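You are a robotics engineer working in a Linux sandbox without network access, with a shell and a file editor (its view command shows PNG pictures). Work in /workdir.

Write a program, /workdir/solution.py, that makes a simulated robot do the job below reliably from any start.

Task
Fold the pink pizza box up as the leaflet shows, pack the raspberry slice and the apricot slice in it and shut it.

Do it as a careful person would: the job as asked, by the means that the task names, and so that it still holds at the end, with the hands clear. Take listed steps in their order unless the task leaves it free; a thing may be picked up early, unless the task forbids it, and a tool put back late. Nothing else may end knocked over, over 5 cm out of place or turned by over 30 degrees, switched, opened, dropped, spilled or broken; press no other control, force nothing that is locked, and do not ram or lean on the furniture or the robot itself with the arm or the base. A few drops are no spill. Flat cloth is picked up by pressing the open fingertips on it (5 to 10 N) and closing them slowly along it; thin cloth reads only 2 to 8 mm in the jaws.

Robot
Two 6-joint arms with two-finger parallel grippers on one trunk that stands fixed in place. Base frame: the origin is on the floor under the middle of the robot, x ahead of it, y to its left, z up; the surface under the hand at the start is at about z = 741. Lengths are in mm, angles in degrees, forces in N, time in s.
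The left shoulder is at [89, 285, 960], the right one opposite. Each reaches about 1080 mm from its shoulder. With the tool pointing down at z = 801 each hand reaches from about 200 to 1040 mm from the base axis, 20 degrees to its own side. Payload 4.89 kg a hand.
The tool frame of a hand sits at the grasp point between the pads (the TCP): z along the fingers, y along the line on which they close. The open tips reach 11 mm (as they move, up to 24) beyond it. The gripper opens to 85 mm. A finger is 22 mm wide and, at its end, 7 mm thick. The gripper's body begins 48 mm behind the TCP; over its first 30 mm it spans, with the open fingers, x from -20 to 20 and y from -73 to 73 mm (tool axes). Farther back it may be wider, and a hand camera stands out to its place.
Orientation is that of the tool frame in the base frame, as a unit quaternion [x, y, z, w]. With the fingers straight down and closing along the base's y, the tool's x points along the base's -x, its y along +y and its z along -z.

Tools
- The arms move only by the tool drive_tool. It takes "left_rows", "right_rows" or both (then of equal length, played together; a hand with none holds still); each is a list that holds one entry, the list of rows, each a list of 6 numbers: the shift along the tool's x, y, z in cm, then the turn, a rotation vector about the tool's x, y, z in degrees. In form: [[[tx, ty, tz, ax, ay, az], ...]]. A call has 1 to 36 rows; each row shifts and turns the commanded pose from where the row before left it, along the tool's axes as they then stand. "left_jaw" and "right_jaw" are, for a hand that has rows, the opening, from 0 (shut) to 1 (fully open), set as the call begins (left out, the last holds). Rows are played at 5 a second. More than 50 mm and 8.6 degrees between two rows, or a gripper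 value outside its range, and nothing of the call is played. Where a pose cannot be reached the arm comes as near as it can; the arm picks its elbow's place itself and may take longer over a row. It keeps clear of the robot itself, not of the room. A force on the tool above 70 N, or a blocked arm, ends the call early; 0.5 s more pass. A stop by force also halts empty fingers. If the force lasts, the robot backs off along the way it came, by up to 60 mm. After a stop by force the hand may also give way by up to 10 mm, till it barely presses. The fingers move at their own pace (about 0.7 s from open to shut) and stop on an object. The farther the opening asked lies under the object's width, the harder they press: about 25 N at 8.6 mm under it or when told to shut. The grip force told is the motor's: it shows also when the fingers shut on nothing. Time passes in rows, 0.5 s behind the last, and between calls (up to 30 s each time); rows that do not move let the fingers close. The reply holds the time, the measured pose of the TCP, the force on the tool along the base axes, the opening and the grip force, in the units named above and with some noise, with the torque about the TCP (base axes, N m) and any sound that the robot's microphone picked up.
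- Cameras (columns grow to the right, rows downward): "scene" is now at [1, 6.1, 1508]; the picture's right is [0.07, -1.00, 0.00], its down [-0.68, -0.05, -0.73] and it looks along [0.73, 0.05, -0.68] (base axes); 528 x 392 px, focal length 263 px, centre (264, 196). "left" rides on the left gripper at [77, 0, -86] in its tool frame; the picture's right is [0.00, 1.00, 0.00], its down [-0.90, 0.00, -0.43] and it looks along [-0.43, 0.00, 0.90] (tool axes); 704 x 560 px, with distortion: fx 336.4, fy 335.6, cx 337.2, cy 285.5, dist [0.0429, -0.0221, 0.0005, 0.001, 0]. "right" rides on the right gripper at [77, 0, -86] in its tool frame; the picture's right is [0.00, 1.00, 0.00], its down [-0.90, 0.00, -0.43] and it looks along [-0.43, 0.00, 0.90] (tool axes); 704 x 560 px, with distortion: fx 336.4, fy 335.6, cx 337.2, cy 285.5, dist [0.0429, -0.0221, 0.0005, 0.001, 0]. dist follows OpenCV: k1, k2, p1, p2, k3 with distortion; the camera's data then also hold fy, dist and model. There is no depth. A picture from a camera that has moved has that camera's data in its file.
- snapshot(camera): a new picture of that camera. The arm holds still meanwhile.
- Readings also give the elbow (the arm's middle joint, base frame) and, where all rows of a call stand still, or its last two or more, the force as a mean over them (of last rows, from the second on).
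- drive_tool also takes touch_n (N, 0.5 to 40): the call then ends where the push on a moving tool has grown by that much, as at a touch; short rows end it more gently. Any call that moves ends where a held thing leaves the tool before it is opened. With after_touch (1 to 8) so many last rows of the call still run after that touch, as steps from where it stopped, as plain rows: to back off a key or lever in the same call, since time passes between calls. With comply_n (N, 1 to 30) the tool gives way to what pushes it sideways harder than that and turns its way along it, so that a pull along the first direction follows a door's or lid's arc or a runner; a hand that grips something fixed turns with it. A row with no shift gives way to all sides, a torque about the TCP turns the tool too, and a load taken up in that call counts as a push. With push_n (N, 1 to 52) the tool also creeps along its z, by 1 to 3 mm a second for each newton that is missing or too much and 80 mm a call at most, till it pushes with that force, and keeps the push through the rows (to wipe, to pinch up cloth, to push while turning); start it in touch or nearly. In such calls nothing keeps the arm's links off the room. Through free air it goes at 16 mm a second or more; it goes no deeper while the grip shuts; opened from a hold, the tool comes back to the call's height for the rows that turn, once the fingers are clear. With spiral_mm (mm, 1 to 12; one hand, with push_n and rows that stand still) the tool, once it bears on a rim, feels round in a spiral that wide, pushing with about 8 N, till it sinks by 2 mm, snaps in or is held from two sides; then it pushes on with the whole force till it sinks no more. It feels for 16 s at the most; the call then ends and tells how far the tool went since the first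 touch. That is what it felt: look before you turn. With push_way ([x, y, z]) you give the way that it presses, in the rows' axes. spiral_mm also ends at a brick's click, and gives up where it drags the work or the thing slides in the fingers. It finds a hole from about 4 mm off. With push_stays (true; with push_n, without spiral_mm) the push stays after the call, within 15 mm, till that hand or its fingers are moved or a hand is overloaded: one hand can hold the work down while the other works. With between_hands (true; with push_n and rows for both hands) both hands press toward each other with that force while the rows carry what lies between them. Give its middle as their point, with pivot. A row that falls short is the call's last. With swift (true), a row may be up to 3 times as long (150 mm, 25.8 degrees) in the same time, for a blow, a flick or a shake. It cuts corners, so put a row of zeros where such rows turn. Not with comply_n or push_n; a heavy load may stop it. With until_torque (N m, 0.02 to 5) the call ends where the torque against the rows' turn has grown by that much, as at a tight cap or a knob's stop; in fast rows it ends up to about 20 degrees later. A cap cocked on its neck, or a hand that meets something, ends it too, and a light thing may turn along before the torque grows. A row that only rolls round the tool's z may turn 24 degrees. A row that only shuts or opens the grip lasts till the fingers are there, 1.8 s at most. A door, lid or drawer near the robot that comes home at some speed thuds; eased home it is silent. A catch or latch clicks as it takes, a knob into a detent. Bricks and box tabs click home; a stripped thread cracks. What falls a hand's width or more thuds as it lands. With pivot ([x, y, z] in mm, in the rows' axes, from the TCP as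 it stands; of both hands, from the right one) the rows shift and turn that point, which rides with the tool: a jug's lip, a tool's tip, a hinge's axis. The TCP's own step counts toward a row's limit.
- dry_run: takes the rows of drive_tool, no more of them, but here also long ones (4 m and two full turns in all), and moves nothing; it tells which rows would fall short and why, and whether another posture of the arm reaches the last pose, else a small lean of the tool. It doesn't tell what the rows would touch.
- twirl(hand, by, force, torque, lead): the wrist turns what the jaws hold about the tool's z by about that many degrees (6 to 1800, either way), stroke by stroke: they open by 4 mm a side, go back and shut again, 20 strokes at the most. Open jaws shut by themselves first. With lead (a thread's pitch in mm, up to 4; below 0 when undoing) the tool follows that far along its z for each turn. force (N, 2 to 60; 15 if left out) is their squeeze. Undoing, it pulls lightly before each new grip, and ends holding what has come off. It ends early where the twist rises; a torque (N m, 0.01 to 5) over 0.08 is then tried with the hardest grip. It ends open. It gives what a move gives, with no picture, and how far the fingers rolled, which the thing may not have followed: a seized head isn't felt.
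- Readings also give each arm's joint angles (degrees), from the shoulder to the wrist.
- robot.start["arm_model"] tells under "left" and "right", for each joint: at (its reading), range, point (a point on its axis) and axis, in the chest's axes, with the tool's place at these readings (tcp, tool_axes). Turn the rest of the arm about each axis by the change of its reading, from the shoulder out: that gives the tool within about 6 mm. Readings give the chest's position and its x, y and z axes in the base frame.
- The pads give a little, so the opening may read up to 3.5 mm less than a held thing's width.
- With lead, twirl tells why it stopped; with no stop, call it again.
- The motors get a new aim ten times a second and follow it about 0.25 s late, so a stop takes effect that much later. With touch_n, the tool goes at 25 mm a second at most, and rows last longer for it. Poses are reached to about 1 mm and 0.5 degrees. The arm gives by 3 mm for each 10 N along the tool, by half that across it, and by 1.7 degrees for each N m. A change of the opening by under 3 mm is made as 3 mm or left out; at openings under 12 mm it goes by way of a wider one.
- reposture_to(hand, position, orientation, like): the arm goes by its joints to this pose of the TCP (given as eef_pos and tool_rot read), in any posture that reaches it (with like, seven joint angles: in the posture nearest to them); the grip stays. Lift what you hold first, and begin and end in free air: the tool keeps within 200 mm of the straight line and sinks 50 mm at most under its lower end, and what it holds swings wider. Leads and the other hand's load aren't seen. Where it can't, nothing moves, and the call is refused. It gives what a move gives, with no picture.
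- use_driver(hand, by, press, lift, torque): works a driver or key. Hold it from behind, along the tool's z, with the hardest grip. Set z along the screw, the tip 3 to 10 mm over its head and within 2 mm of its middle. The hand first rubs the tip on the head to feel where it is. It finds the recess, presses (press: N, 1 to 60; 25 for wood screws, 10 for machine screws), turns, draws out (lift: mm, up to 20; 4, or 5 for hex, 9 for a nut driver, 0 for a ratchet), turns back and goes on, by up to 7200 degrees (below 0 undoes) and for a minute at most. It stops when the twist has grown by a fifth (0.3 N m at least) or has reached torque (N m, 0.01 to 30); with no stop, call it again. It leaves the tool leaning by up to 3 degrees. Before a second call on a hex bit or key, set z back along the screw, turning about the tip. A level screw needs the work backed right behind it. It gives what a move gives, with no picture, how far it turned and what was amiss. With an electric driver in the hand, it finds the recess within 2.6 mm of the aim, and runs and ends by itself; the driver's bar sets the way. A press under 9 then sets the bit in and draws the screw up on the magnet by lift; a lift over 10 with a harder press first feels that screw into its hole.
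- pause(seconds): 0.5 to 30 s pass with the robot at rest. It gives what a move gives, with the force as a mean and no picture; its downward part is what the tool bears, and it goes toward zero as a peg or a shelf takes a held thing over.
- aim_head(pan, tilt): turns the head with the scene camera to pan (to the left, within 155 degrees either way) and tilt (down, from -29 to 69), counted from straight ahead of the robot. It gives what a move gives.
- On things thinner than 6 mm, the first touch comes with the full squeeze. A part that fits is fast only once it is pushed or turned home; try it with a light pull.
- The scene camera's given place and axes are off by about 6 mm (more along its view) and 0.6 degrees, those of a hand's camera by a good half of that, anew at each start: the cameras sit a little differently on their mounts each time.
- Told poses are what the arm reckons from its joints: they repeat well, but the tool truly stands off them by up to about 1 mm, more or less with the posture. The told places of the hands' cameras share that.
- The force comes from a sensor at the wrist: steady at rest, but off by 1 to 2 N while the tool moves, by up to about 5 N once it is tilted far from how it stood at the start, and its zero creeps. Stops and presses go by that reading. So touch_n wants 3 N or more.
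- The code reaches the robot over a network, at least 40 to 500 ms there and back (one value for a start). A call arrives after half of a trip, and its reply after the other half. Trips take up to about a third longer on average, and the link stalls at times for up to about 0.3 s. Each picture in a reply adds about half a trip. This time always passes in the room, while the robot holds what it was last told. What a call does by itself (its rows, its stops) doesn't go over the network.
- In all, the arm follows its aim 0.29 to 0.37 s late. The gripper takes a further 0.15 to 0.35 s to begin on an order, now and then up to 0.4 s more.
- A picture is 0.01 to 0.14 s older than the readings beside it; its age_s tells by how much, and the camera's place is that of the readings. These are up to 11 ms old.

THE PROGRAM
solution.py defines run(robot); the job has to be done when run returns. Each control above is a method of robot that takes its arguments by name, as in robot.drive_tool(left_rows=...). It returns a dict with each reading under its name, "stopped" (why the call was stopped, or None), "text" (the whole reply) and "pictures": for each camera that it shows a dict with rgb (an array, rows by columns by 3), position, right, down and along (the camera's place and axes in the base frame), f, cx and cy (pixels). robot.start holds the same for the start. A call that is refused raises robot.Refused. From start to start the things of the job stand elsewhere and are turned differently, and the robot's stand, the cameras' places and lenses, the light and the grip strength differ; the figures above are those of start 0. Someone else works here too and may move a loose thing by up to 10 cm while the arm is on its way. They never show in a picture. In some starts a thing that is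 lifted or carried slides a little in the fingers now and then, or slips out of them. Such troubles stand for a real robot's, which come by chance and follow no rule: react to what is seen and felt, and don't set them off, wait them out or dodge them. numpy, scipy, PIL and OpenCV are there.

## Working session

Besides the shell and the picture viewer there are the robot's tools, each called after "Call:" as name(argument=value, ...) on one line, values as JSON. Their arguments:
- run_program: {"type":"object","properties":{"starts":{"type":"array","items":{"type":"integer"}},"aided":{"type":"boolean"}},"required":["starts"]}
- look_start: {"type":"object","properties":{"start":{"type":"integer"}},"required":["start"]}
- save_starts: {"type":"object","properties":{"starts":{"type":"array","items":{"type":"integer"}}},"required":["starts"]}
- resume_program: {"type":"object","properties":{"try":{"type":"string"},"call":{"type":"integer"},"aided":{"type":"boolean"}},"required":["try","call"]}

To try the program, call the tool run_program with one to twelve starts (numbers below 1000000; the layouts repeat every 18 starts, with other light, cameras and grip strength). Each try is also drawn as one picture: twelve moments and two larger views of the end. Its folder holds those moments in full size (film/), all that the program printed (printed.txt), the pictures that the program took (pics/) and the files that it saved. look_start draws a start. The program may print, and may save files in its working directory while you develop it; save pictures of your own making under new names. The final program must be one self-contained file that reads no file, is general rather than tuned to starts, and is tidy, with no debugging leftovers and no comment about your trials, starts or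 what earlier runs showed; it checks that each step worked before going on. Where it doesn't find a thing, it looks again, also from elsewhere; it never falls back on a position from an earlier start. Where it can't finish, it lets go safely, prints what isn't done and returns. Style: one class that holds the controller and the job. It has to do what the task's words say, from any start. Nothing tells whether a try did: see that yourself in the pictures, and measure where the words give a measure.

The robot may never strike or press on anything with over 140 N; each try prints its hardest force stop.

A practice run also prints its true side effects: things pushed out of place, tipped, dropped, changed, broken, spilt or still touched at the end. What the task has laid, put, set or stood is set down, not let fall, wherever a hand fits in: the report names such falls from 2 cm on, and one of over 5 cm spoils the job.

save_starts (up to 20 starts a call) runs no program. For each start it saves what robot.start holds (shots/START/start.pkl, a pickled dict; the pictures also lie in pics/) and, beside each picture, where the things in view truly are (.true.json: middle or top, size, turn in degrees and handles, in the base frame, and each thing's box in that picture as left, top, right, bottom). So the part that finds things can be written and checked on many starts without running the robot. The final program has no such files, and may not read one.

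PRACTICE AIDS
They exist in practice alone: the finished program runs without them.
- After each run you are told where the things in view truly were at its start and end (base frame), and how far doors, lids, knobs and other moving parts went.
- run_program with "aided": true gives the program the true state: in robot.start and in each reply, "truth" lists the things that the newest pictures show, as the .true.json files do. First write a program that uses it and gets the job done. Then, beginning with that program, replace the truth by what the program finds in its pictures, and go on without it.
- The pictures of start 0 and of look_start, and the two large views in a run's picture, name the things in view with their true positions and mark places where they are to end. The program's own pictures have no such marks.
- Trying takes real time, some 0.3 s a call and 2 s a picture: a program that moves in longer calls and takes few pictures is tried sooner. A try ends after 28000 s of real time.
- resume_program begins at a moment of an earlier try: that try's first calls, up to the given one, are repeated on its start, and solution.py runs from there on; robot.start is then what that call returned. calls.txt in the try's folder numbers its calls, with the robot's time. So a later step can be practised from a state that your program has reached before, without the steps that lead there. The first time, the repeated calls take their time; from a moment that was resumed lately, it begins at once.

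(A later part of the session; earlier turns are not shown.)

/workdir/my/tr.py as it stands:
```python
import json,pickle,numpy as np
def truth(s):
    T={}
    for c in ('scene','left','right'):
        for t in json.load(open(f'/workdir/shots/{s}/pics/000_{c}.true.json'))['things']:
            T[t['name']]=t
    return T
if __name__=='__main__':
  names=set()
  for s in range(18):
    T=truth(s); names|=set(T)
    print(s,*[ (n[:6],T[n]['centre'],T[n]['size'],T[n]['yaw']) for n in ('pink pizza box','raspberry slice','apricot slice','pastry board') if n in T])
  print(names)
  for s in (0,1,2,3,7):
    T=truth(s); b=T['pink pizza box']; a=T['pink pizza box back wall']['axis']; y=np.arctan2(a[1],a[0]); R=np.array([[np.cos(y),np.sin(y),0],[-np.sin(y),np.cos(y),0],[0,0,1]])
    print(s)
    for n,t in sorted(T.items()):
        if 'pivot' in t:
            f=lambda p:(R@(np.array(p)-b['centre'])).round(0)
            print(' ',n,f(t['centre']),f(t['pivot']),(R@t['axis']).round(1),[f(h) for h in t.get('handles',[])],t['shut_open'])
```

```bash
cd /workdir && cat my/exp.py
```

```text
import sys
def tool(yaw=0,lean=0,toward=0):
    a=np.radians(toward)
    return Rot.from_rotvec(np.radians(lean)*np.array([-np.sin(a),np.cos(a),0])).as_matrix()@Rz(yaw)@DOWN
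def cs(a): return np.cos(np.radians(a)),np.sin(np.radians(a))
class X(Base):
    def __init__(s,robot):
        sys.stdout=open('log.txt','w',buffering=1); np.set_printoptions(suppress=True)
        super().__init__(robot); s.w={h:s.last[h+'_grip_width'] for h in ('left','right')}; s.z=None; s.calls=0
        s.see()
    def see(s,*cams,tag=''):
        T={}
        for c in cams or ('scene',): T.update(s.truth(c,False))
        if '' in T:
            s.c=np.array(T['']['centre']); 
            if s.z is None: s.z=T['']['foot_top_z'][0]-0.2
            s.c[2]=s.z; s.yaw=T['']['yaw']; s.B=Rz(s.yaw)
        s.T=T
        print('  T',tag,[T['']['centre'],T['']['yaw'],T['']['tilt']] if '' in T else None,{k:t['now'] for k,t in sorted(T.items()) if 'now' in t and abs(t['now'])>0.4})
    def W(s,p,R,w):
        R=s.B@R; return s.c+s.B@np.array(p,float)-R[:,2]*(ext(w)-0.7),R
    def tip(s,h):
        p,R=s.pose(h); return s.B.T@(p+R[:,2]*(ext(s.last[h+'_grip_width'])-0.7)-s.c)
    def mv(s,h,pts,R=None,w=None,tag='',free=False,**kw):
        if w is not None: s.w[h]=w; kw['jaw']=min(1,w/85)
        way=[s.W(*(p if len(p)==2 else (p,R)),s.w[h]) for p in pts]
        ok=s.go(h,way,**kw)
        err=s.B.T@(s.pose(h)[0]-way[-1][0])
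        x=[l for l in s.last['text'].split('\n') if not l.startswith(('left_','right_','chest','head','clock','left joints','right joints','stopped','stops so far'))]
        if tag or x or (ok and np.linalg.norm(err)>8): print(tag,s.last['clock'],h,'tip',s.tip(h).round(1),'err',err.round(1),'F',(s.B.T@s.last[h+'_force']).round(1),'w',s.last[h+'_grip_width'],s.last[h+'_gripper_force'],*x)
        if 'out of reach' in s.last['text'] or 'passed its limit' in s.last['text']: raise SystemExit
        if free: s.sync([h])
        return ok
    def up(s,h,z=70):
        p=s.tip(h); R=s.B.T@s.pose(h)[1]; s.sync([h]); s.mv(h,[(p[0],p[1],z)],R,free=True,step=25)
    def hold(s,h,x,y,R,n=38,z=70,bias=(0,0)):
        s.mv(h,[(x,y,z),(x,y,14)],R,w=0)
        way=unit([-.17+bias[0],bias[1],-1])
        s.mv(h,[(x,y,9)]*4,R,push_n=n,push_way=[float(v) for v in R.T@way],push_stays=True,tag='hold')
    def lift(s,h,H,n,L,R,d=2.5,more=3,to=50,half=11):
        H=np.array(H,float); n=np.array(n,float)
        pt=lambda u,z:(*(H+n*(u+half)),z)
        for k in range(4):
            s.mv(h,[pt(L+6,50),pt(L+6,8),pt(L+6,3),pt(L+6,3),pt(L+6,3)],R,w=0); f0=np.array(s.last[h+'_force'])
            N=lambda:(s.B.T@(s.last[h+'_force']-f0))[:2]@n
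            s.mv(h,[pt(L+5,-.3),pt(L+2,-.3),pt(L,-.3)]+[pt(L-2,-.5)]*3,R); u=L-2
            while N()<2.5 and u>L-9:
                u-=1.5; s.mv(h,[pt(u,-.5)]*3,R)
            e=(s.tip(h)[:2]-H)@n-half-L; print('edge',round(e,1),'N',round(N(),1),'z',s.tip(h)[2].round(1))
            da=np.degrees(3/L)
            A=[da,2*da,3*da]+list(np.arange(4*da,to,5))+[to]*3
            s.mv(h,[pt(e+L*cs(a)[0]-d-more*min(1,a/20),L*cs(a)[1]-.5-3*cs(a)[1]) for a in A],R,tag='lift'); ok=N()>1.5
            s.mv(h,[pt(L*cs(to)[0]+12,L*cs(to)[1]+3)],R)
            if ok: return pt
        raise SystemExit
    def fold(s,h,H,n,L,R,end,r=None,cam='right'):
        pt=s.lift(h,H,n,L,R,to=55)
        r=r or L-11
        s.mv(h,[pt(L,L*.85),pt(L+5,L*.5),pt(L+5,8),pt(L+4,1)]+[pt(L*cs(a)[0]+1,max(1,L*cs(a)[1]-11)) for a in list(range(20,91,10))+[90]*2],R,step=15,tag='up')
        arc=[pt(r*cs(a)[0]+1.4*cs(a)[1],1.4+r*cs(a)[1]-1.4*cs(a)[0]) for a in list(range(100,end,10))+[end]]
        s.mv(h,arc+arc[-1:]*3,R,tag='over'); s.see('scene')
        s.mv(h,arc[::-2]+[pt(15,r),pt(20,70)],R); s.see('scene')
    def ear(s,h,sx,sy,R,end=160,hx=11,hy=8,r=28,z=6,cam='right'):
        pts=[]
        for a in list(range(0,end,15))+[end]:
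            c,n=cs(a); u=np.array([-n,c]); m=np.array([c,n])
            off=1.4+hx*abs(c)+hy*abs(n)
            q=np.array([81.5,66])+u*r+m*off
            pts.append((sx*q[0],sy*q[1],z))
        s.mv(h,[(sx*135,sy*(66+r-8),65),(sx*135,sy*(66+r-8),z)],R,w=0)
        s.mv(h,pts+pts[-1:]*3,R,step=12,tag='ear'); s.see('scene')
        e=pts[-1]
        s.mv(h,[(sx*30,sy*52,z+3),(sx*30,sy*60,65)],R,step=15); s.see('scene')
    def jaw(s,A,t,w,x=0):
        j=np.array(cs(t)); q=np.array(A)-j*w/2
        return (x,q[0],q[1]),tool(0,t,-90)
    def front(s):
        h='right'
        s.lift(h,(0,-69),(0,-1),84.5,tool(),to=65,half=7); s.see('right')
        w=38; way=[]
        for a in range(25,91,8):
            c,n=cs(a); way.append(s.jaw((-69-72*c-9-12*c,1.4+72*n-3),20,w))
        s.mv(h,[s.jaw((-175,70),20,w),s.jaw((-175,25),20,w)],w=w)
        s.mv(h,way+way[-1:]*2,step=15,tag='up'); s.see('right')
        way=[]
        for a in range(0,91,10):
            c,n=cs(a); m=np.array([-c,n]); way.append(s.jaw(np.array([-68,42])+32*np.array([n,c])+(1.4+7*max(0,-m@cs(20)))*m,20,w))
        s.mv(h,way+way[-1:]*2,tag='over'); s.see('right')
        for b,t in ((20,20),(40,15),(55,10),(70,5),(80,0),(90,0),(96,0)):
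            c,n=cs(b); A=np.array([-63+26*c+1.4*n,41.4-26*n+1.4*c]); w=(A[0]+70.4)/cs(t)[0]
            s.mv(h,[s.jaw(A,t,w)]*4,w=w,step=4,tag=f'b{b}'); s.see('right')
        s.mv(h,[(0,-66,18)]*3+[(0,-66,70)],tool(),w=30,step=15); s.see('right')
    def rollpt(s,f,x=0):
        c,n=cs(f); H=np.array([-69+6*cs(f/2)[1],41.4+6*cs(f/2)[0]]); r=np.interp(f,[0,85,110,150,180],[27,27,36,36,32])
        q=H+r*np.array([n,c])+np.array([-c,n])*(1.4+11*abs(c)); return (x,q[0],q[1])
    def roll(s,h='right'):
        R=tool(90); L=84.5
        pt=lambda u,z:(0,-69-u-11,z)
        s.mv(h,[pt(L+3,80),pt(L+3,20)]+[pt(L*cs(a)[0]+1.4,L*cs(a)[1]-11) for a in list(range(20,91,10))+[90]*2],R,w=0,step=15,tag='up'); s.see('right')
        for fs in ((15,30,45,60),(75,90),(105,120),(130,140),(150,160),(165,170),(175,180),(184,188)):
            way=[s.rollpt(f) for f in fs]
            s.mv(h,way+way[-1:]*3,R,step=6,tag=f'f{fs[-1]}'); s.see('left')
        s.mv(h,[(0,-40,12),(0,-35,70)],R,step=10,tag='off'); s.see('left'); s.see('right')
    def plift(s,h,H,n,L,yaw,d=2.5,more=3,to=55,w=78,lean=3.5):
        H=np.array(H,float); n=np.array(n,float); R=tool(yaw,lean,np.degrees(np.arctan2(n[1],n[0])))
        j=R[:,1]*np.sign(R[:2,1]@n)
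        pt=lambda u,z:tuple(np.array([*(H+n*u),z])-j*w/2)
        for k in range(4):
            s.mv(h,[pt(L+6,55),pt(L+6,8),pt(L+6,3),pt(L+6,3),pt(L+6,3)],R,w=w); f0=np.array(s.last[h+'_force'])
            F=lambda:(s.B.T@(s.last[h+'_force']-f0)); N=lambda:F()[:2]@n
            s.mv(h,[pt(L+5,0),pt(L+2,0),pt(L,0)]+[pt(L-2,-.2)]*3,R); u=L-2
            while N()<2.5 and u>L-9:
                u-=1.5; s.mv(h,[pt(u,-.2)]*3,R)
            P=s.tip(h)+j*s.last[h+'_grip_width']/2
            e=(P[:2]-H)@n-L; print('edge',round(e,1),'F',F().round(1),'z',P[2].round(1),'w',s.last[h+'_grip_width'])
            da=np.degrees(3/L)
            A=[da,2*da,3*da]+list(np.arange(4*da,to,5))+[to]*3
            s.mv(h,[pt(e+L*cs(a)[0]-d-more*min(1,a/20),L*cs(a)[1]-.2-3*cs(a)[1]) for a in A],R,tag='lift'); ok=np.linalg.norm(F())>1.5 or L>60
            s.mv(h,[pt(L*cs(to)[0]+5,L*cs(to)[1]+8),pt(L+5,max(55,L*cs(to)[1]+10))],R,step=15)
            if ok: return
        raise SystemExit
    def pfold(s,h,H,n,L,yaw,R,ends,r=None,half=11,cam='right',**kw):
        s.plift(h,H,n,L,yaw,**kw); H=np.array(H,float); n=np.array(n,float)
        pt=lambda u,z:(*(H+n*(u+half)),z)
        r=r or L-11
        s.mv(h,[pt(L+8,55)]*2,R,w=0)
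        s.mv(h,[pt(L+8,L*.5),pt(L+5,8),pt(L+4,2)]+[pt(L*cs(a)[0]+1,max(2,L*cs(a)[1]-11)) for a in list(range(20,91,10))+[90]*2],R,step=15,tag='up')
        for end in ends:
            arc=[pt(r*cs(a)[0]+1.4*cs(a)[1],1.4+r*cs(a)[1]-1.4*cs(a)[0]) for a in list(range(100,end,10))+[end]]
            s.mv(h,arc+arc[-1:]*3,R,tag='over',step=10); s.see('scene')
            s.mv(h,arc[::-2]+[pt(15,r)],R); s.see('scene')
        s.mv(h,[pt(15,70)],R)
    def ang(s,name):
        s.see('scene'); return s.T[name]['now']
    def lift2(s,h,H,n,L,yaw,d=2.5,more=2.5,to=42,w=82,lean=2.8):
        H=np.array(H,float); n=np.array(n,float); R=tool(yaw,lean,np.degrees(np.arctan2(n[1],n[0])))
        j=R[:,1]*np.sign(R[:2,1]@n)
        pt=lambda u,z:tuple(np.array([*(H+n*u),z])-j*w/2)
        s.mv(h,[pt(L+6,55),pt(L+6,8),pt(L+6,3),pt(L+6,3),pt(L+6,3)],R,w=w); f0=np.array(s.last[h+'_force'])
        F=lambda:(s.B.T@(s.last[h+'_force']-f0)); N=lambda:F()[:2]@n
        s.mv(h,[pt(L+5,0),pt(L+2,0),pt(L,0)]+[pt(L-2,-.3)]*3,R); u=L-2
        while N()<2.5 and u>L-9:
            u-=1.5; s.mv(h,[pt(u,-.3)]*3,R)
        P=s.tip(h)+j*s.last[h+'_grip_width']/2
        e=(P[:2]-H)@n-L; print('edge',round(e,1),'F',F().round(1),'z',P[2].round(1),'w',s.last[h+'_grip_width'])
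        da=np.degrees(3/L)
        A=[da,2*da,3*da]+list(np.arange(4*da,to,5))+[to]*3
        s.mv(h,[pt(e+L*cs(a)[0]+1.4*cs(a)[1]-d-more*min(1,a/15),L*cs(a)[1]-.3-4*cs(a)[1]) for a in A],R,tag='lift')
        s.mv(h,[pt(L+6,L*cs(to)[1]),pt(L+6,max(50,L*cs(to)[1]))],R,step=10); s.see('scene',h)
    def fold2(s,h,H,n,L,yaw,R,name,want,first=150,half=11,top_end=185,**kw):
        for k in range(3):
            s.lift2(h,H,n,L,yaw,**kw)
            if s.T[name]['now']>6: break
        else: raise SystemExit
        H=np.array(H,float); n=np.array(n,float)
        pt=lambda u,z:(*(H+n*(u+half)),z)
        a0=15
        s.mv(h,[pt(L+6,55)]*2,R,w=0)
        s.mv(h,[pt(L+5,8),pt(L+4,1)]+[pt(L*cs(a)[0]+1.4*cs(a)[1]-1,max(1,L*(cs(a)[1]-cs(a0)[1]))) for a in list(range(a0,91,10))+[90]*3],R,step=15,tag='up')
        top=lambda a:pt(L*cs(a)[0]-8,1.4+L*cs(a)[1]-1.4*cs(a)[0])
        z1=top(130)[2]; end=first
        for k in range(5):
            arc=[pt(2,z1-3),pt(-L*.3,z1-3)]+[top(a) for a in list(np.arange(135,end,6))+[end]]
            s.mv(h,arc+arc[-1:]*3,R,tag=f'over{end:.0f}',step=8); s.see('scene')
            s.mv(h,[top(140),pt(-L*.5,L+6),pt(15,L+6),pt(15,z1)],R,step=12); s.see('scene',h); a=s.T[name]['now']
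            if a<50: raise SystemExit
            if a>want-2 or end>=top_end: break
            end=min(top_end,end+max(1.5,(want-a)*1.1))
        s.mv(h,[pt(15,70)],R)
    def pinch(s,h='right'):
        def outer(y,z,t,w): return s.jaw(np.array([y,z])+w*np.array(cs(t)),t,w)
        s.mv(h,[outer(-118,80,25,85)]*3+[outer(-118,25,25,85),outer(-100,16,25,85)],w=85,step=20)
        s.mv(h,[outer(-85,20,25,85),outer(-75,24,25,85)]+[outer(-66,24,25,85)]*3,step=5,tag='up')
        for b,t in ((10,22),(30,15),(48,8),(62,0)):
            c,n=cs(b); A=np.array([-63+35*c+1.4*n,41.4-35*n+1.4*c-2]); w=(A[0]+67.5)/cs(t)[0]
            s.mv(h,[s.jaw(A,t,w)]*4,w=w,step=4,tag=f'b{b}'); s.see('right')
        z=s.tip(h)[2]
        s.mv(h,[((0,-60,z),tool())]*6,w=0,tag='shut'); s.see('right')
        for dz in (2,4,6,8,4,0,-2):
            y=-70.4+s.last[h+'_grip_width']/2+1
            s.mv(h,[((0,y,z+dz),tool())]*5,tag=f'dz{dz}'); s.see('right')
        s.mv(h,[(0,-66,z)]*4+[(0,-66,70)],tool(),w=40,step=15,tag='off'); s.see('right')
    def lidpt(s,b,g,r,dz=0):
        q=np.array([69,1.4])+39*np.array(cs(b))+r*np.array(cs(g))+1.4*np.array(cs(g-90))
        return (0,q[0]+11,q[1]+dz)
    def lp(s,b,g,r,lean,dz=0):
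        q=np.array([69,1.4])+39*np.array(cs(b))+r*np.array(cs(g))+1.4*np.array(cs(g-90))
        return (0,q[0]+11*cs(lean)[0],q[1]+dz-11*cs(lean)[1]),tool(-90,lean,90)
```

```bash
cd /workdir && for r in 021 028 029; do echo == $r; sed -n '/^def run/,$p' runs/${r}_start1/solution.py; done
```

```text
== 021
def run(robot):
    s=X(robot); s.z=742.8; s.see(); h='right'
    HR=tool(90,30,-90); HL=tool(-90,30,90); D=tool(); J=tool(-90)
    s.mv(h,[(0,-64,60)]*3+[(0,-64,48)],D,w=0)
    for z in (40,36,32,50):
        s.mv(h,[(0,-64,z)]*4,D,step=3,tag='press'); s.see('right')
    s.up('left',90); s.mv('left',[(-100,200,90)],J)
    s.mv(h,[(0,-30,110)],HR)
    s.hold('right',0,150,HR,z=100)
    s.fold2('left',(-77,190),(-1,0),31.5,-90,D,'left lid wing',85,first=165,d=3,more=4)
    s.fold2('left',(77,190),(1,0),31.5,-90,D,'right lid wing',85,first=165,d=3,more=4)
    s.fold2('left',(0,236.5),(0,1),32,0,J,'lid flap',90,first=170,d=3,more=5,w=60,lean=3.8)
== 028
def run(robot):
    s=X(robot); s.z=742.8; s.see(); h='left'; lp=s.lp
    HR=tool(90,30,-90); HL=tool(-90,30,90); D=tool(); J=tool(-90)
    s.mv(h,[(0,285,26),(0,290,60)],J); s.see('scene','left')
    s.up('right',130); s.mv('right',[(0,100,120),(0,-15,110)],HR); s.hold('right',0,-15,HR,n=30)
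    s.mv(h,[(-77,190,60)]*3+[(-77,175,12)],HL,w=30)
    s.mv(h,[(-77,175,12)]*5,HL,w=0,tag='grip')
    way=[((-77,69+(106+min(1,a/6))*cs(a)[0]-10.6*cs(a)[1],1.4+(106+min(1,a/6))*cs(a)[1]+10.6*cs(a)[0]),tool(-90,30-a,90)) for a in range(0,61,5)]
    s.mv(h,way+way[-1:]*2,tag='raise'); s.see('scene','left')
    s.mv(h,way[-1:]*4,w=30)
    s.mv(h,[((-77,90,150),J),((0,290,150),HL)]); s.see('scene')
    if s.T['back wall']['now']<9: return
    ramp=[]
    for a in range(15,46,5):
        y,z=69+169*cs(a)[0],169*cs(a)[1]; d=28+a/5
        ramp.append(((0,y-d*.5+9.5,max(9,z-d*.866-5.5)),HL))
    ramp=[((0,280,60),HL)]*2+[((0,255,9),HL)]+ramp+[lp(60,60,100,30),lp(75,75,95,30),lp(90,92,92,30),lp(90,105,92,30),lp(90,120,92,30)]
    s.mv(h,ramp+ramp[-1:]*2,w=0,step=15,tag='ramp'); s.see('scene')
    s.mv(h,ramp[::-1][:8]+[((0,275,100),HL)]); s.see('scene')
    if s.T['back wall']['now']<30: return
    HC=tool(90,15,-90)
    s.up('right',110); s.mv('right',[(0,-76,80),(0,-76,47)],HC)
    s.mv('right',[(0,-76,43)]*4,HC,push_n=22,push_way=[float(v) for v in HC.T@unit([-.17,0,-1])],push_stays=True,tag='hold'); s.see('right')
    def op(b,g,r,lean):
        q=np.array([69,1.4])+39*np.array(cs(b))+r*np.array(cs(g))+1.4*np.array(cs(g-90))
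        return (0,q[0]+42.5*cs(lean)[0],q[1]-42.5*cs(lean)[1]),tool(0,lean,90)
    def rock(lean,y=70.6,z=30): return (0,y-42.5*cs(lean)[0],z+42.5*cs(lean)[1]),tool(0,lean,90)
    s.mv(h,[op(35,40,115,45)]*2,w=85)
    way=[op(b,g,r,l) for b,g,r,l in ((45,52,115,45),(60,70,112,45),(75,90,108,45),(88,110,100,45),(90,125,92,42),(90,140,84,40))]
    s.mv(h,way+way[-1:]*2,step=15,tag='lid'); s.see('scene','left')
    s.mv(h,[rock(36,72)]*3,step=8,turn=3,tag='lid'); s.see('scene','left')
    F=tool(90,10,-90)
    p,R=s.cmd['right']; s.go('right',[(p+s.B@[0,-4,25],R),(p+s.B@[0,-30,35],R)],step=10); s.sync(['right']); s.see('scene','left')
    s.mv('right',[(0,-108,54)]*2,F,tag='r')
    s.mv(h,[rock(25)]*3,step=8,turn=3,tag='lid'); s.see('scene','left','right')
    for way in ([(-80,56),(-70,51)],[(-63,47.5),(-58,47)]):
        way=[(0,y-10.8,z-1.9) for y,z in way]
        s.mv('right',way+way[-1:]*3,F,step=4,tag='flap'); s.see('left','right')
    s.mv(h,[rock(15)]*4,step=4,turn=2,tag='lid'); s.see('left','right')
    s.mv('right',[(0,-100,60)],F,step=8); s.see('left','right')
    s.mv(h,[rock(6)]*4,step=4,turn=2,tag='lid'); s.see('left','right')
    s.mv(h,[rock(6,z=26)]*4,step=4,turn=2,tag='lid'); s.see('left','right')
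    s.mv(h,[rock(6,y=75,z=36),rock(6,y=85,z=60),rock(6,y=150,z=160)],step=10,tag='off'); s.see('scene','left','right')
    robot.pause(seconds=20); s.see('scene','left','right')
== 029
def run(robot):
    s=X(robot); s.z=742.8; s.see('scene','left','right'); h='left'
    def rock(lean,y=70.6,z=30): return (0,y-42.5*cs(lean)[0],z+42.5*cs(lean)[1]),tool(0,lean,90)
    F=tool(90,3,-90)
    s.mv(h,[rock(25)]*3,w=85,step=8,turn=3,tag='lid'); s.see('left','right')
    for way in ([(-95,58),(-80,58),(-70,53)],[(-63,49),(-54,47)]):
        way=[(0,y-11,z) for y,z in way]
        s.mv('right',way+way[-1:]*3,F,step=4,tag='flap'); s.see('left','right')
    s.mv(h,[rock(19)]*4,step=4,turn=2,tag='lid'); s.see('left','right')
    s.mv('right',[(0,-72,47)]*3,F,step=8,tag='back'); s.see('left','right')
    s.mv(h,[rock(14)]*4,step=4,turn=2,tag='lid'); s.see('left','right')
    s.mv('right',[(0,-100,60)],F,step=8); s.see('left','right')
    s.mv(h,[rock(7)]*4,step=4,turn=2,tag='lid'); s.see('left','right')
    s.mv(h,[rock(7,z=26)]*4,step=4,turn=2,tag='lid'); s.see('left','right')
    s.mv(h,[rock(7,y=75,z=36),rock(7,y=85,z=60),rock(7,y=150,z=160)],step=10,tag='off'); s.see('scene','left','right')
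    robot.pause(seconds=20); s.see('scene','left','right')
```

```bash
cd /workdir && ls runs | tr '\n' ' '; cat my/plan0.py; cat my/log.sh; sed -n '/^def run/,$p' solution.py; nproc
```

```text
002_start0 003_start14 004_start14 005_start14 006_start14 007_start14 008_start14 009_start14 010_start14 011_start14 012_start1 013_start1 014_start1 015_start1 016_start1 017_start1 018_start1 019_start1 020_start1 021_start1 022_start1 023_start1 024_start1 025_start1 026_start1 027_start1 028_start1 029_start1 030_start19 030_start2 030_start4 030_start6 030_start8 030_start9 031_start10 031_start17 031_start3 031_start7 import sys; sys.path.insert(0,'my')
from tr import *; from v import *
exec(open('my/base.py').read()); exec(open('my/exp.py').read())
from scipy import ndimage as ni
def margin(h,p,R):
    W=p-R[...,:,2]*265; B=np.array([60,420 if h=='l' else -420,960.]); d=W-B
    r=np.hypot(d[...,0],d[...,1]); a=np.arctan2(d[...,1],d[...,0])+(1 if h=='l' else -1)*np.arcsin(133/r)
    u=np.stack([np.cos(a),np.sin(a)],-1); zr=(R[...,:2,2]*u).sum(-1); zz=R[...,2,2]; n=np.hypot(zr,zz)
    return 817-np.hypot(np.sqrt(r*r-133**2)+100*zz/n,d[...,2]-100*zr/n)
def free(s):
    T=truth(s); b=T['pink pizza box']; c=load(f'shots/{s}/pics/000_scene.png')
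    o=ortho(c,np.array([0,0,b['centre'][2]]),0,(300,1200),(-500,900),.25).astype(np.float32)
    L=np.log(cv2.GaussianBlur(o,(0,0),1)+4); a=L[...,0]-L[...,1]; bb=L[...,2]-L[...,1]
    m=(bb>-.6)&(bb<-.22)&(a>.03)&(a<.33)&(o[...,1]>80); da=a-np.median(a[m]); db=bb-np.median(bb[m]); g=L[...,1]-np.median(L[...,1][m])
    wood=(abs(da)<.08)&(abs(db)<.13)&(g>-.55); pink=(db>.1)&(da>.0)&(g>-.55)
    X,Y=np.meshgrid(np.arange(300,1200,4),np.arange(-500,900,4),indexing='ij'); q=np.stack([X-b['centre'][0],Y-b['centre'][1]],-1)@Rz(b['yaw'])[:2,:2]
    f=wood|((abs(q[...,0])<126)&(q[...,1]>-120)&(q[...,1]<275))|((abs(q[...,0])<84)&(abs(q[...,1])<157))
    f=ni.binary_closing(f,iterations=2); l,_=ni.label(f); f=l==l[int((b['centre'][0]-300)/4),int((b['centre'][1]+500)/4)]
    return b,o,4*(ni.distance_transform_edt(f)-ni.distance_transform_edt(~f))
OPS=[('l',(138,25,0),tool()),('l',(135,-86,8),tool(0,15,90)),('l',(126,190,0),tool()),('l',(100,25,70),tool()),
 ('r',(0,-35,8),tool(90,30,-90)),('r',(0,-45,15),tool(90)),('r',(0,-60,45),tool()),('r',(0,135,8),tool(90,40,-90))]
PTS=np.array([(-132,25,5),(-120,190,5),(-83,-69,15),(-83,108,15),(0,285,10),(140,190,15),(150,110,15),(150,-100,15),(119,-117,15),(80,-156,20),(40,-156,25),(0,-170,20),(-40,-156,20),(-80,-156,5),(71,268,10)])
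ims=[]
for s in range(18):
    b,o,D=free(s); best=None
    X,Y=np.meshgrid(np.arange(-200,60,5.),np.arange(-120,220,5.),indexing='ij'); C=np.stack([X,Y,0*X],-1)+b['centre']
    for dy in range(-45,46,3):
        B=Rz(b['yaw']+dy); M=np.stack([margin(h,C+B@p,B@R) for h,p,R in OPS],-1)
        P=C[...,None,:2]+PTS[:,:2]@B[:2,:2].T; cl=(ni.map_coordinates(D,[(P[...,0]-300)/4,(P[...,1]+500)/4],order=1)-PTS[:,2]).min(-1)
        sc=np.minimum(M.min(-1),40)+3*np.minimum(cl,5)+.3*np.minimum(cl,20)-.03*np.hypot(X,Y)-.25*abs(dy); i=np.unravel_index(sc.argmax(),sc.shape)
        if best is None or sc[i]>best[0]: best=(sc[i],C[i],dy,M[i],cl[i])
    print(s,b['centre'],b['yaw'],'->',best[1][:2]-b['centre'][:2],best[2],best[3].round(),round(best[4]))
    o[D<0]*=.4; o=o.astype(np.uint8); P=best[1][:2]+PTS[:,:2]@Rz(b['yaw']+best[2])[:2,:2].T
    for p in P: cv2.circle(o,(int((p[1]+500)/4),int((p[0]-300)/4)),2,(0,255,0),-1)
    ims.append(o[::-1,::-1])
ims+=[0*ims[0]]*2
Image.fromarray(np.vstack([np.hstack(ims[i:i+4]) for i in range(0,20,4)])).save('my/a.png')
cat $(sh /workdir/my/last.sh $1)/log.txt | sed "s/left /L/g; s/right /R/g; s/back ear/be/g; s/front ear/fe/g; s/'//g; s/\.0,/,/g; s/  */ /g" | sed "s/, 74[0-9].0\]/]/" | cut -c1-260 | head -${2:-90}
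def run(robot):
    s=Dev(robot); s.park('left'); s.park('right'); print(s.reading.get('pictures',{}).keys())
    s.find_blank(); T=dict(s.T); print('scene',s.box,s.T[''])
    ok=s.calibrate('left',[((-10,110,200),tool(-90)),((-10,55,200),tool()),((-10,0,200),tool(90)),((0,-30,110),tool(0,25,180)),((0,170,110),tool())],(30,30,10,10))
    print(ok,s.box,s.mount['left'].round(2).tolist())
    s.hover('left',[(-100,0,60),(-100,0,8)],tool()); f=s.force('left'); s.move('left',[(-100,0,-1)],tool(),step=3,rest=3); print('touch',s.waypoint('left')[0],s.force('left')-f)
    s.rise('left',100); s.hover('left',[(-50,250,200)],tool())
    ok=s.calibrate('right',[((-40,-150,170),tool(-40,10,180)),((-40,-130,150),tool(0,10,180)),((0,-70,130),tool(90,20,-120))],(1.2,1.2,.7,.2))
    print(ok,s.box,s.mount['right'].round(2).tolist())
    s.park('left')
    for n in ('raspberry slice','apricot slice'):
        t=T[n]; s.box=np.array([*t['centre'][:2],s.box[2],(t['yaw']-20+90)%180-70])
        for y in (-35,35):
            for lean in (0,10,20,30,40):
                R=tool(0,lean,200-s.box[3])
                if s.spare_reach('right',placed((20,y,90),s.box),turn(z=s.box[3])@R)>15: break
            s.picture_from('right',(20,y,90),R)
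2
```

```bash
cd /workdir && for r in 016_start1 017_start1 018_start1 020_start1 030_start2; do echo == $r; sed -n '/^def run/,$p' runs/${r}/solution.py; done; sed -n '/def pinch/,/def lidpt/p' runs/020_start1/solution.py | head -20
```

```text
== 016_start1
def run(robot):
    s=X(robot); s.z=742.8; s.see()
    HR=tool(90,30,-90); HL=tool(-90,30,90); D=tool(); J=tool(-90)
    s.hold('right',0,-35,HR)
    s.fold2('left',(-81.5,25),(-1,0),39.5,-90,D,'left side',90,first=165)
    s.fold2('left',(81.5,25),(1,0),39.5,-90,D,'right side',90,first=165)
    E=tool(0,15,90)
    s.ear('left',1,1,E,z=7.5,end=160); s.ear('left',-1,1,E,z=7.5,end=160)
    s.mv('left',[(0,80,70)],HL)
    s.up('right'); E=tool(0,20,-90); s.mv('right',[(0,-100,70)],E)
    s.hold('left',0,45,HL)
    s.ear('right',1,-1,E,z=8,end=148); s.ear('right',-1,-1,E,z=8,end=148)
    s.lift2('right',(0,-69),(0,-1),84.5,0,to=50,more=1)
== 017_start1
def run(robot):
    s=X(robot); s.z=742.8; s.see()
    h='right'; H=np.array([0,-69.]); n=np.array([0,-1.]); L=84.5; w=82
    R=tool(0,2.8,-90); j=R[:,1]*np.sign(R[:2,1]@n)
    pt=lambda u,z:tuple(np.array([*(H+n*u),z])-j*w/2)
    s.mv(h,[pt(L+6,55),pt(L+6,8),pt(L+6,3),pt(L+6,3),pt(L+6,3)],R,w=w); f0=np.array(s.last[h+'_force'])
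    def rd(tag):
        P=s.tip(h)+j*s.last[h+'_grip_width']/2
        print(tag,'e',round((P[:2]-H)@n-L,1),'z',P[2].round(1),'F',(s.B.T@(s.last[h+'_force']-f0))[1:].round(1),s.last[h+'_grip_width'])
    for z in (0,-1,-2):
        s.mv(h,[pt(L+6,z)]*3,R); rd(f'z{z}')
    s.mv(h,[pt(L+6,1)]*3,R)
    for u in (2,0,-1,-2,-3,-4,-5,-6,-7,-8,-10):
        s.mv(h,[pt(L+u,-.3)]*3,R); rd(f'u{u}')
    for d in (1.5,2.5,3.5,5):
        s.mv(h,[pt(L+6,6),pt(L+6,0),pt(L+2,-.3),pt(L,-.3)]+[pt(L-d,-.3)]*3,R,step=5); rd(f'd{d}')
        for z in (1,2.5,5,10):
            s.mv(h,[pt(L-d,z)]*3,R,step=2); rd(f'   z{z}')
== 018_start1
def run(robot):
    s=X(robot); s.z=742.8; s.see(); h='right'
    for k in range(3):
        s.lift2('right',(0,-69),(0,-1),84.5,0,to=50,d=3,more=3)
        if s.T['front wall']['now']>6: break
    R=tool(90); L=84.5
    pt=lambda u,z:(0,-69-u-11,z)
    s.mv(h,[pt(L+5,80),pt(L+5,15)]+[pt(L*cs(a)[0]+1.4,L*cs(a)[1]-13) for a in list(range(20,91,10))+[90]*2],R,w=0,step=15,tag='up'); s.see('right')
    for fs in ((15,30,45,60),(75,90),(105,),(120,),(130,140),(150,160),(165,170),(175,180),(184,188)):
        way=[s.rollpt(f) for f in fs]
        s.mv(h,way+way[-1:]*3,R,step=6,tag=f'f{fs[-1]}'); s.see('right')
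        if np.linalg.norm(s.last['right_force'])>35: break
    s.mv(h,[(0,-35,s.tip(h)[2]),(0,-35,70)],R,step=10,tag='off'); s.see('right')
== 020_start1
def run(robot):
    s=X(robot); s.z=742.8; s.see(); h='right'
    s.pinch()
== 030_start2
def run(robot):
    s=X(robot)
    HR=tool(90,30,-90); HL=tool(-90,30,90); D=tool(); J=tool(-90)
    s.mv('left',[(-100,150,120)],D)
    s.mv('right',[(0,-60,120)],HR,w=0)
    s.hold('right',0,-35,HR); s.z+=s.tip('right')[2]-7.7; s.see(); print('table',s.z)
    s.fold2('left',(-81.5,25),(-1,0),39.5,-90,D,'left side',50,first=172)
    s.up('left',120); s.up('right',140)
    s.see('scene','right'); h='right'
    t=s.T['apricot slice']; c=np.array(t['centre']); yaw=(t['yaw']+90)%180-90; R=Rz(yaw)@DOWN
    if np.hypot(c[0]-60,c[1]+420)>915: return
    z=s.z+12+3+ext(34)-0.7
    s.go(h,[((c[0],c[1],z+100),R)],jaw=.7); s.see('right'); t=s.T['apricot slice']; c=np.array(t['centre']); yaw=(t['yaw']+90)%180-90; R=Rz(yaw)@DOWN; print(t)
    P=lambda dz:((c[0],c[1],z+dz),R)
    s.go(h,[P(40),P(0)],step=15)
    for w in (36,35,34,33,32,31,30,29):
        s.go(h,[P(0)]*3,jaw=42/85); s.go(h,[P(0)]*4,jaw=w/85); L=s.last; f0=L['right_force'][2]
        print('ask',w,'w',L['right_grip_width'],'F',L['right_gripper_force'])
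        s.go(h,[P(10)]*5); L=s.last; s.see('right'); print('  lifted',s.T['apricot slice']['centre'],L['right_force'][2]-f0,L['right_grip_width'],L['right_gripper_force'])
        s.go(h,[P(0)]*2)
        if L['right_gripper_force']>5.5: break
    s.go(h,[P(0)]*3+[P(80)],jaw=.7)
    def pinch(s,h='right'):
        def outer(y,z,t,w): return s.jaw(np.array([y,z])+w*np.array(cs(t)),t,w)
        s.mv(h,[outer(-118,80,25,85)]*3+[outer(-118,25,25,85),outer(-100,16,25,85)],w=85,step=20)
        s.mv(h,[outer(-85,20,25,85),outer(-75,24,25,85)]+[outer(-66,24,25,85)]*3,step=5,tag='up')
        for b,t in ((10,22),(30,15),(48,8),(62,0)):
            c,n=cs(b); A=np.array([-63+35*c+1.4*n,41.4-35*n+1.4*c-2]); w=(A[0]+67.5)/cs(t)[0]
            s.mv(h,[s.jaw(A,t,w)]*4,w=w,step=4,tag=f'b{b}'); s.see('right')
        z=s.tip(h)[2]
        s.mv(h,[((0,-60,z),tool())]*6,w=0,tag='shut'); s.see('right')
        for dz in (2,4,6,8,4,0,-2):
            y=-70.4+s.last[h+'_grip_width']/2+1
            s.mv(h,[((0,y,z+dz),tool())]*5,tag=f'dz{dz}'); s.see('right')
        s.mv(h,[(0,-66,z)]*4+[(0,-66,70)],tool(),w=40,step=15,tag='off'); s.see('right')
def run(robot):
    s=X(robot); s.z=742.8; s.see(); h='right'
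    s.pinch()
```

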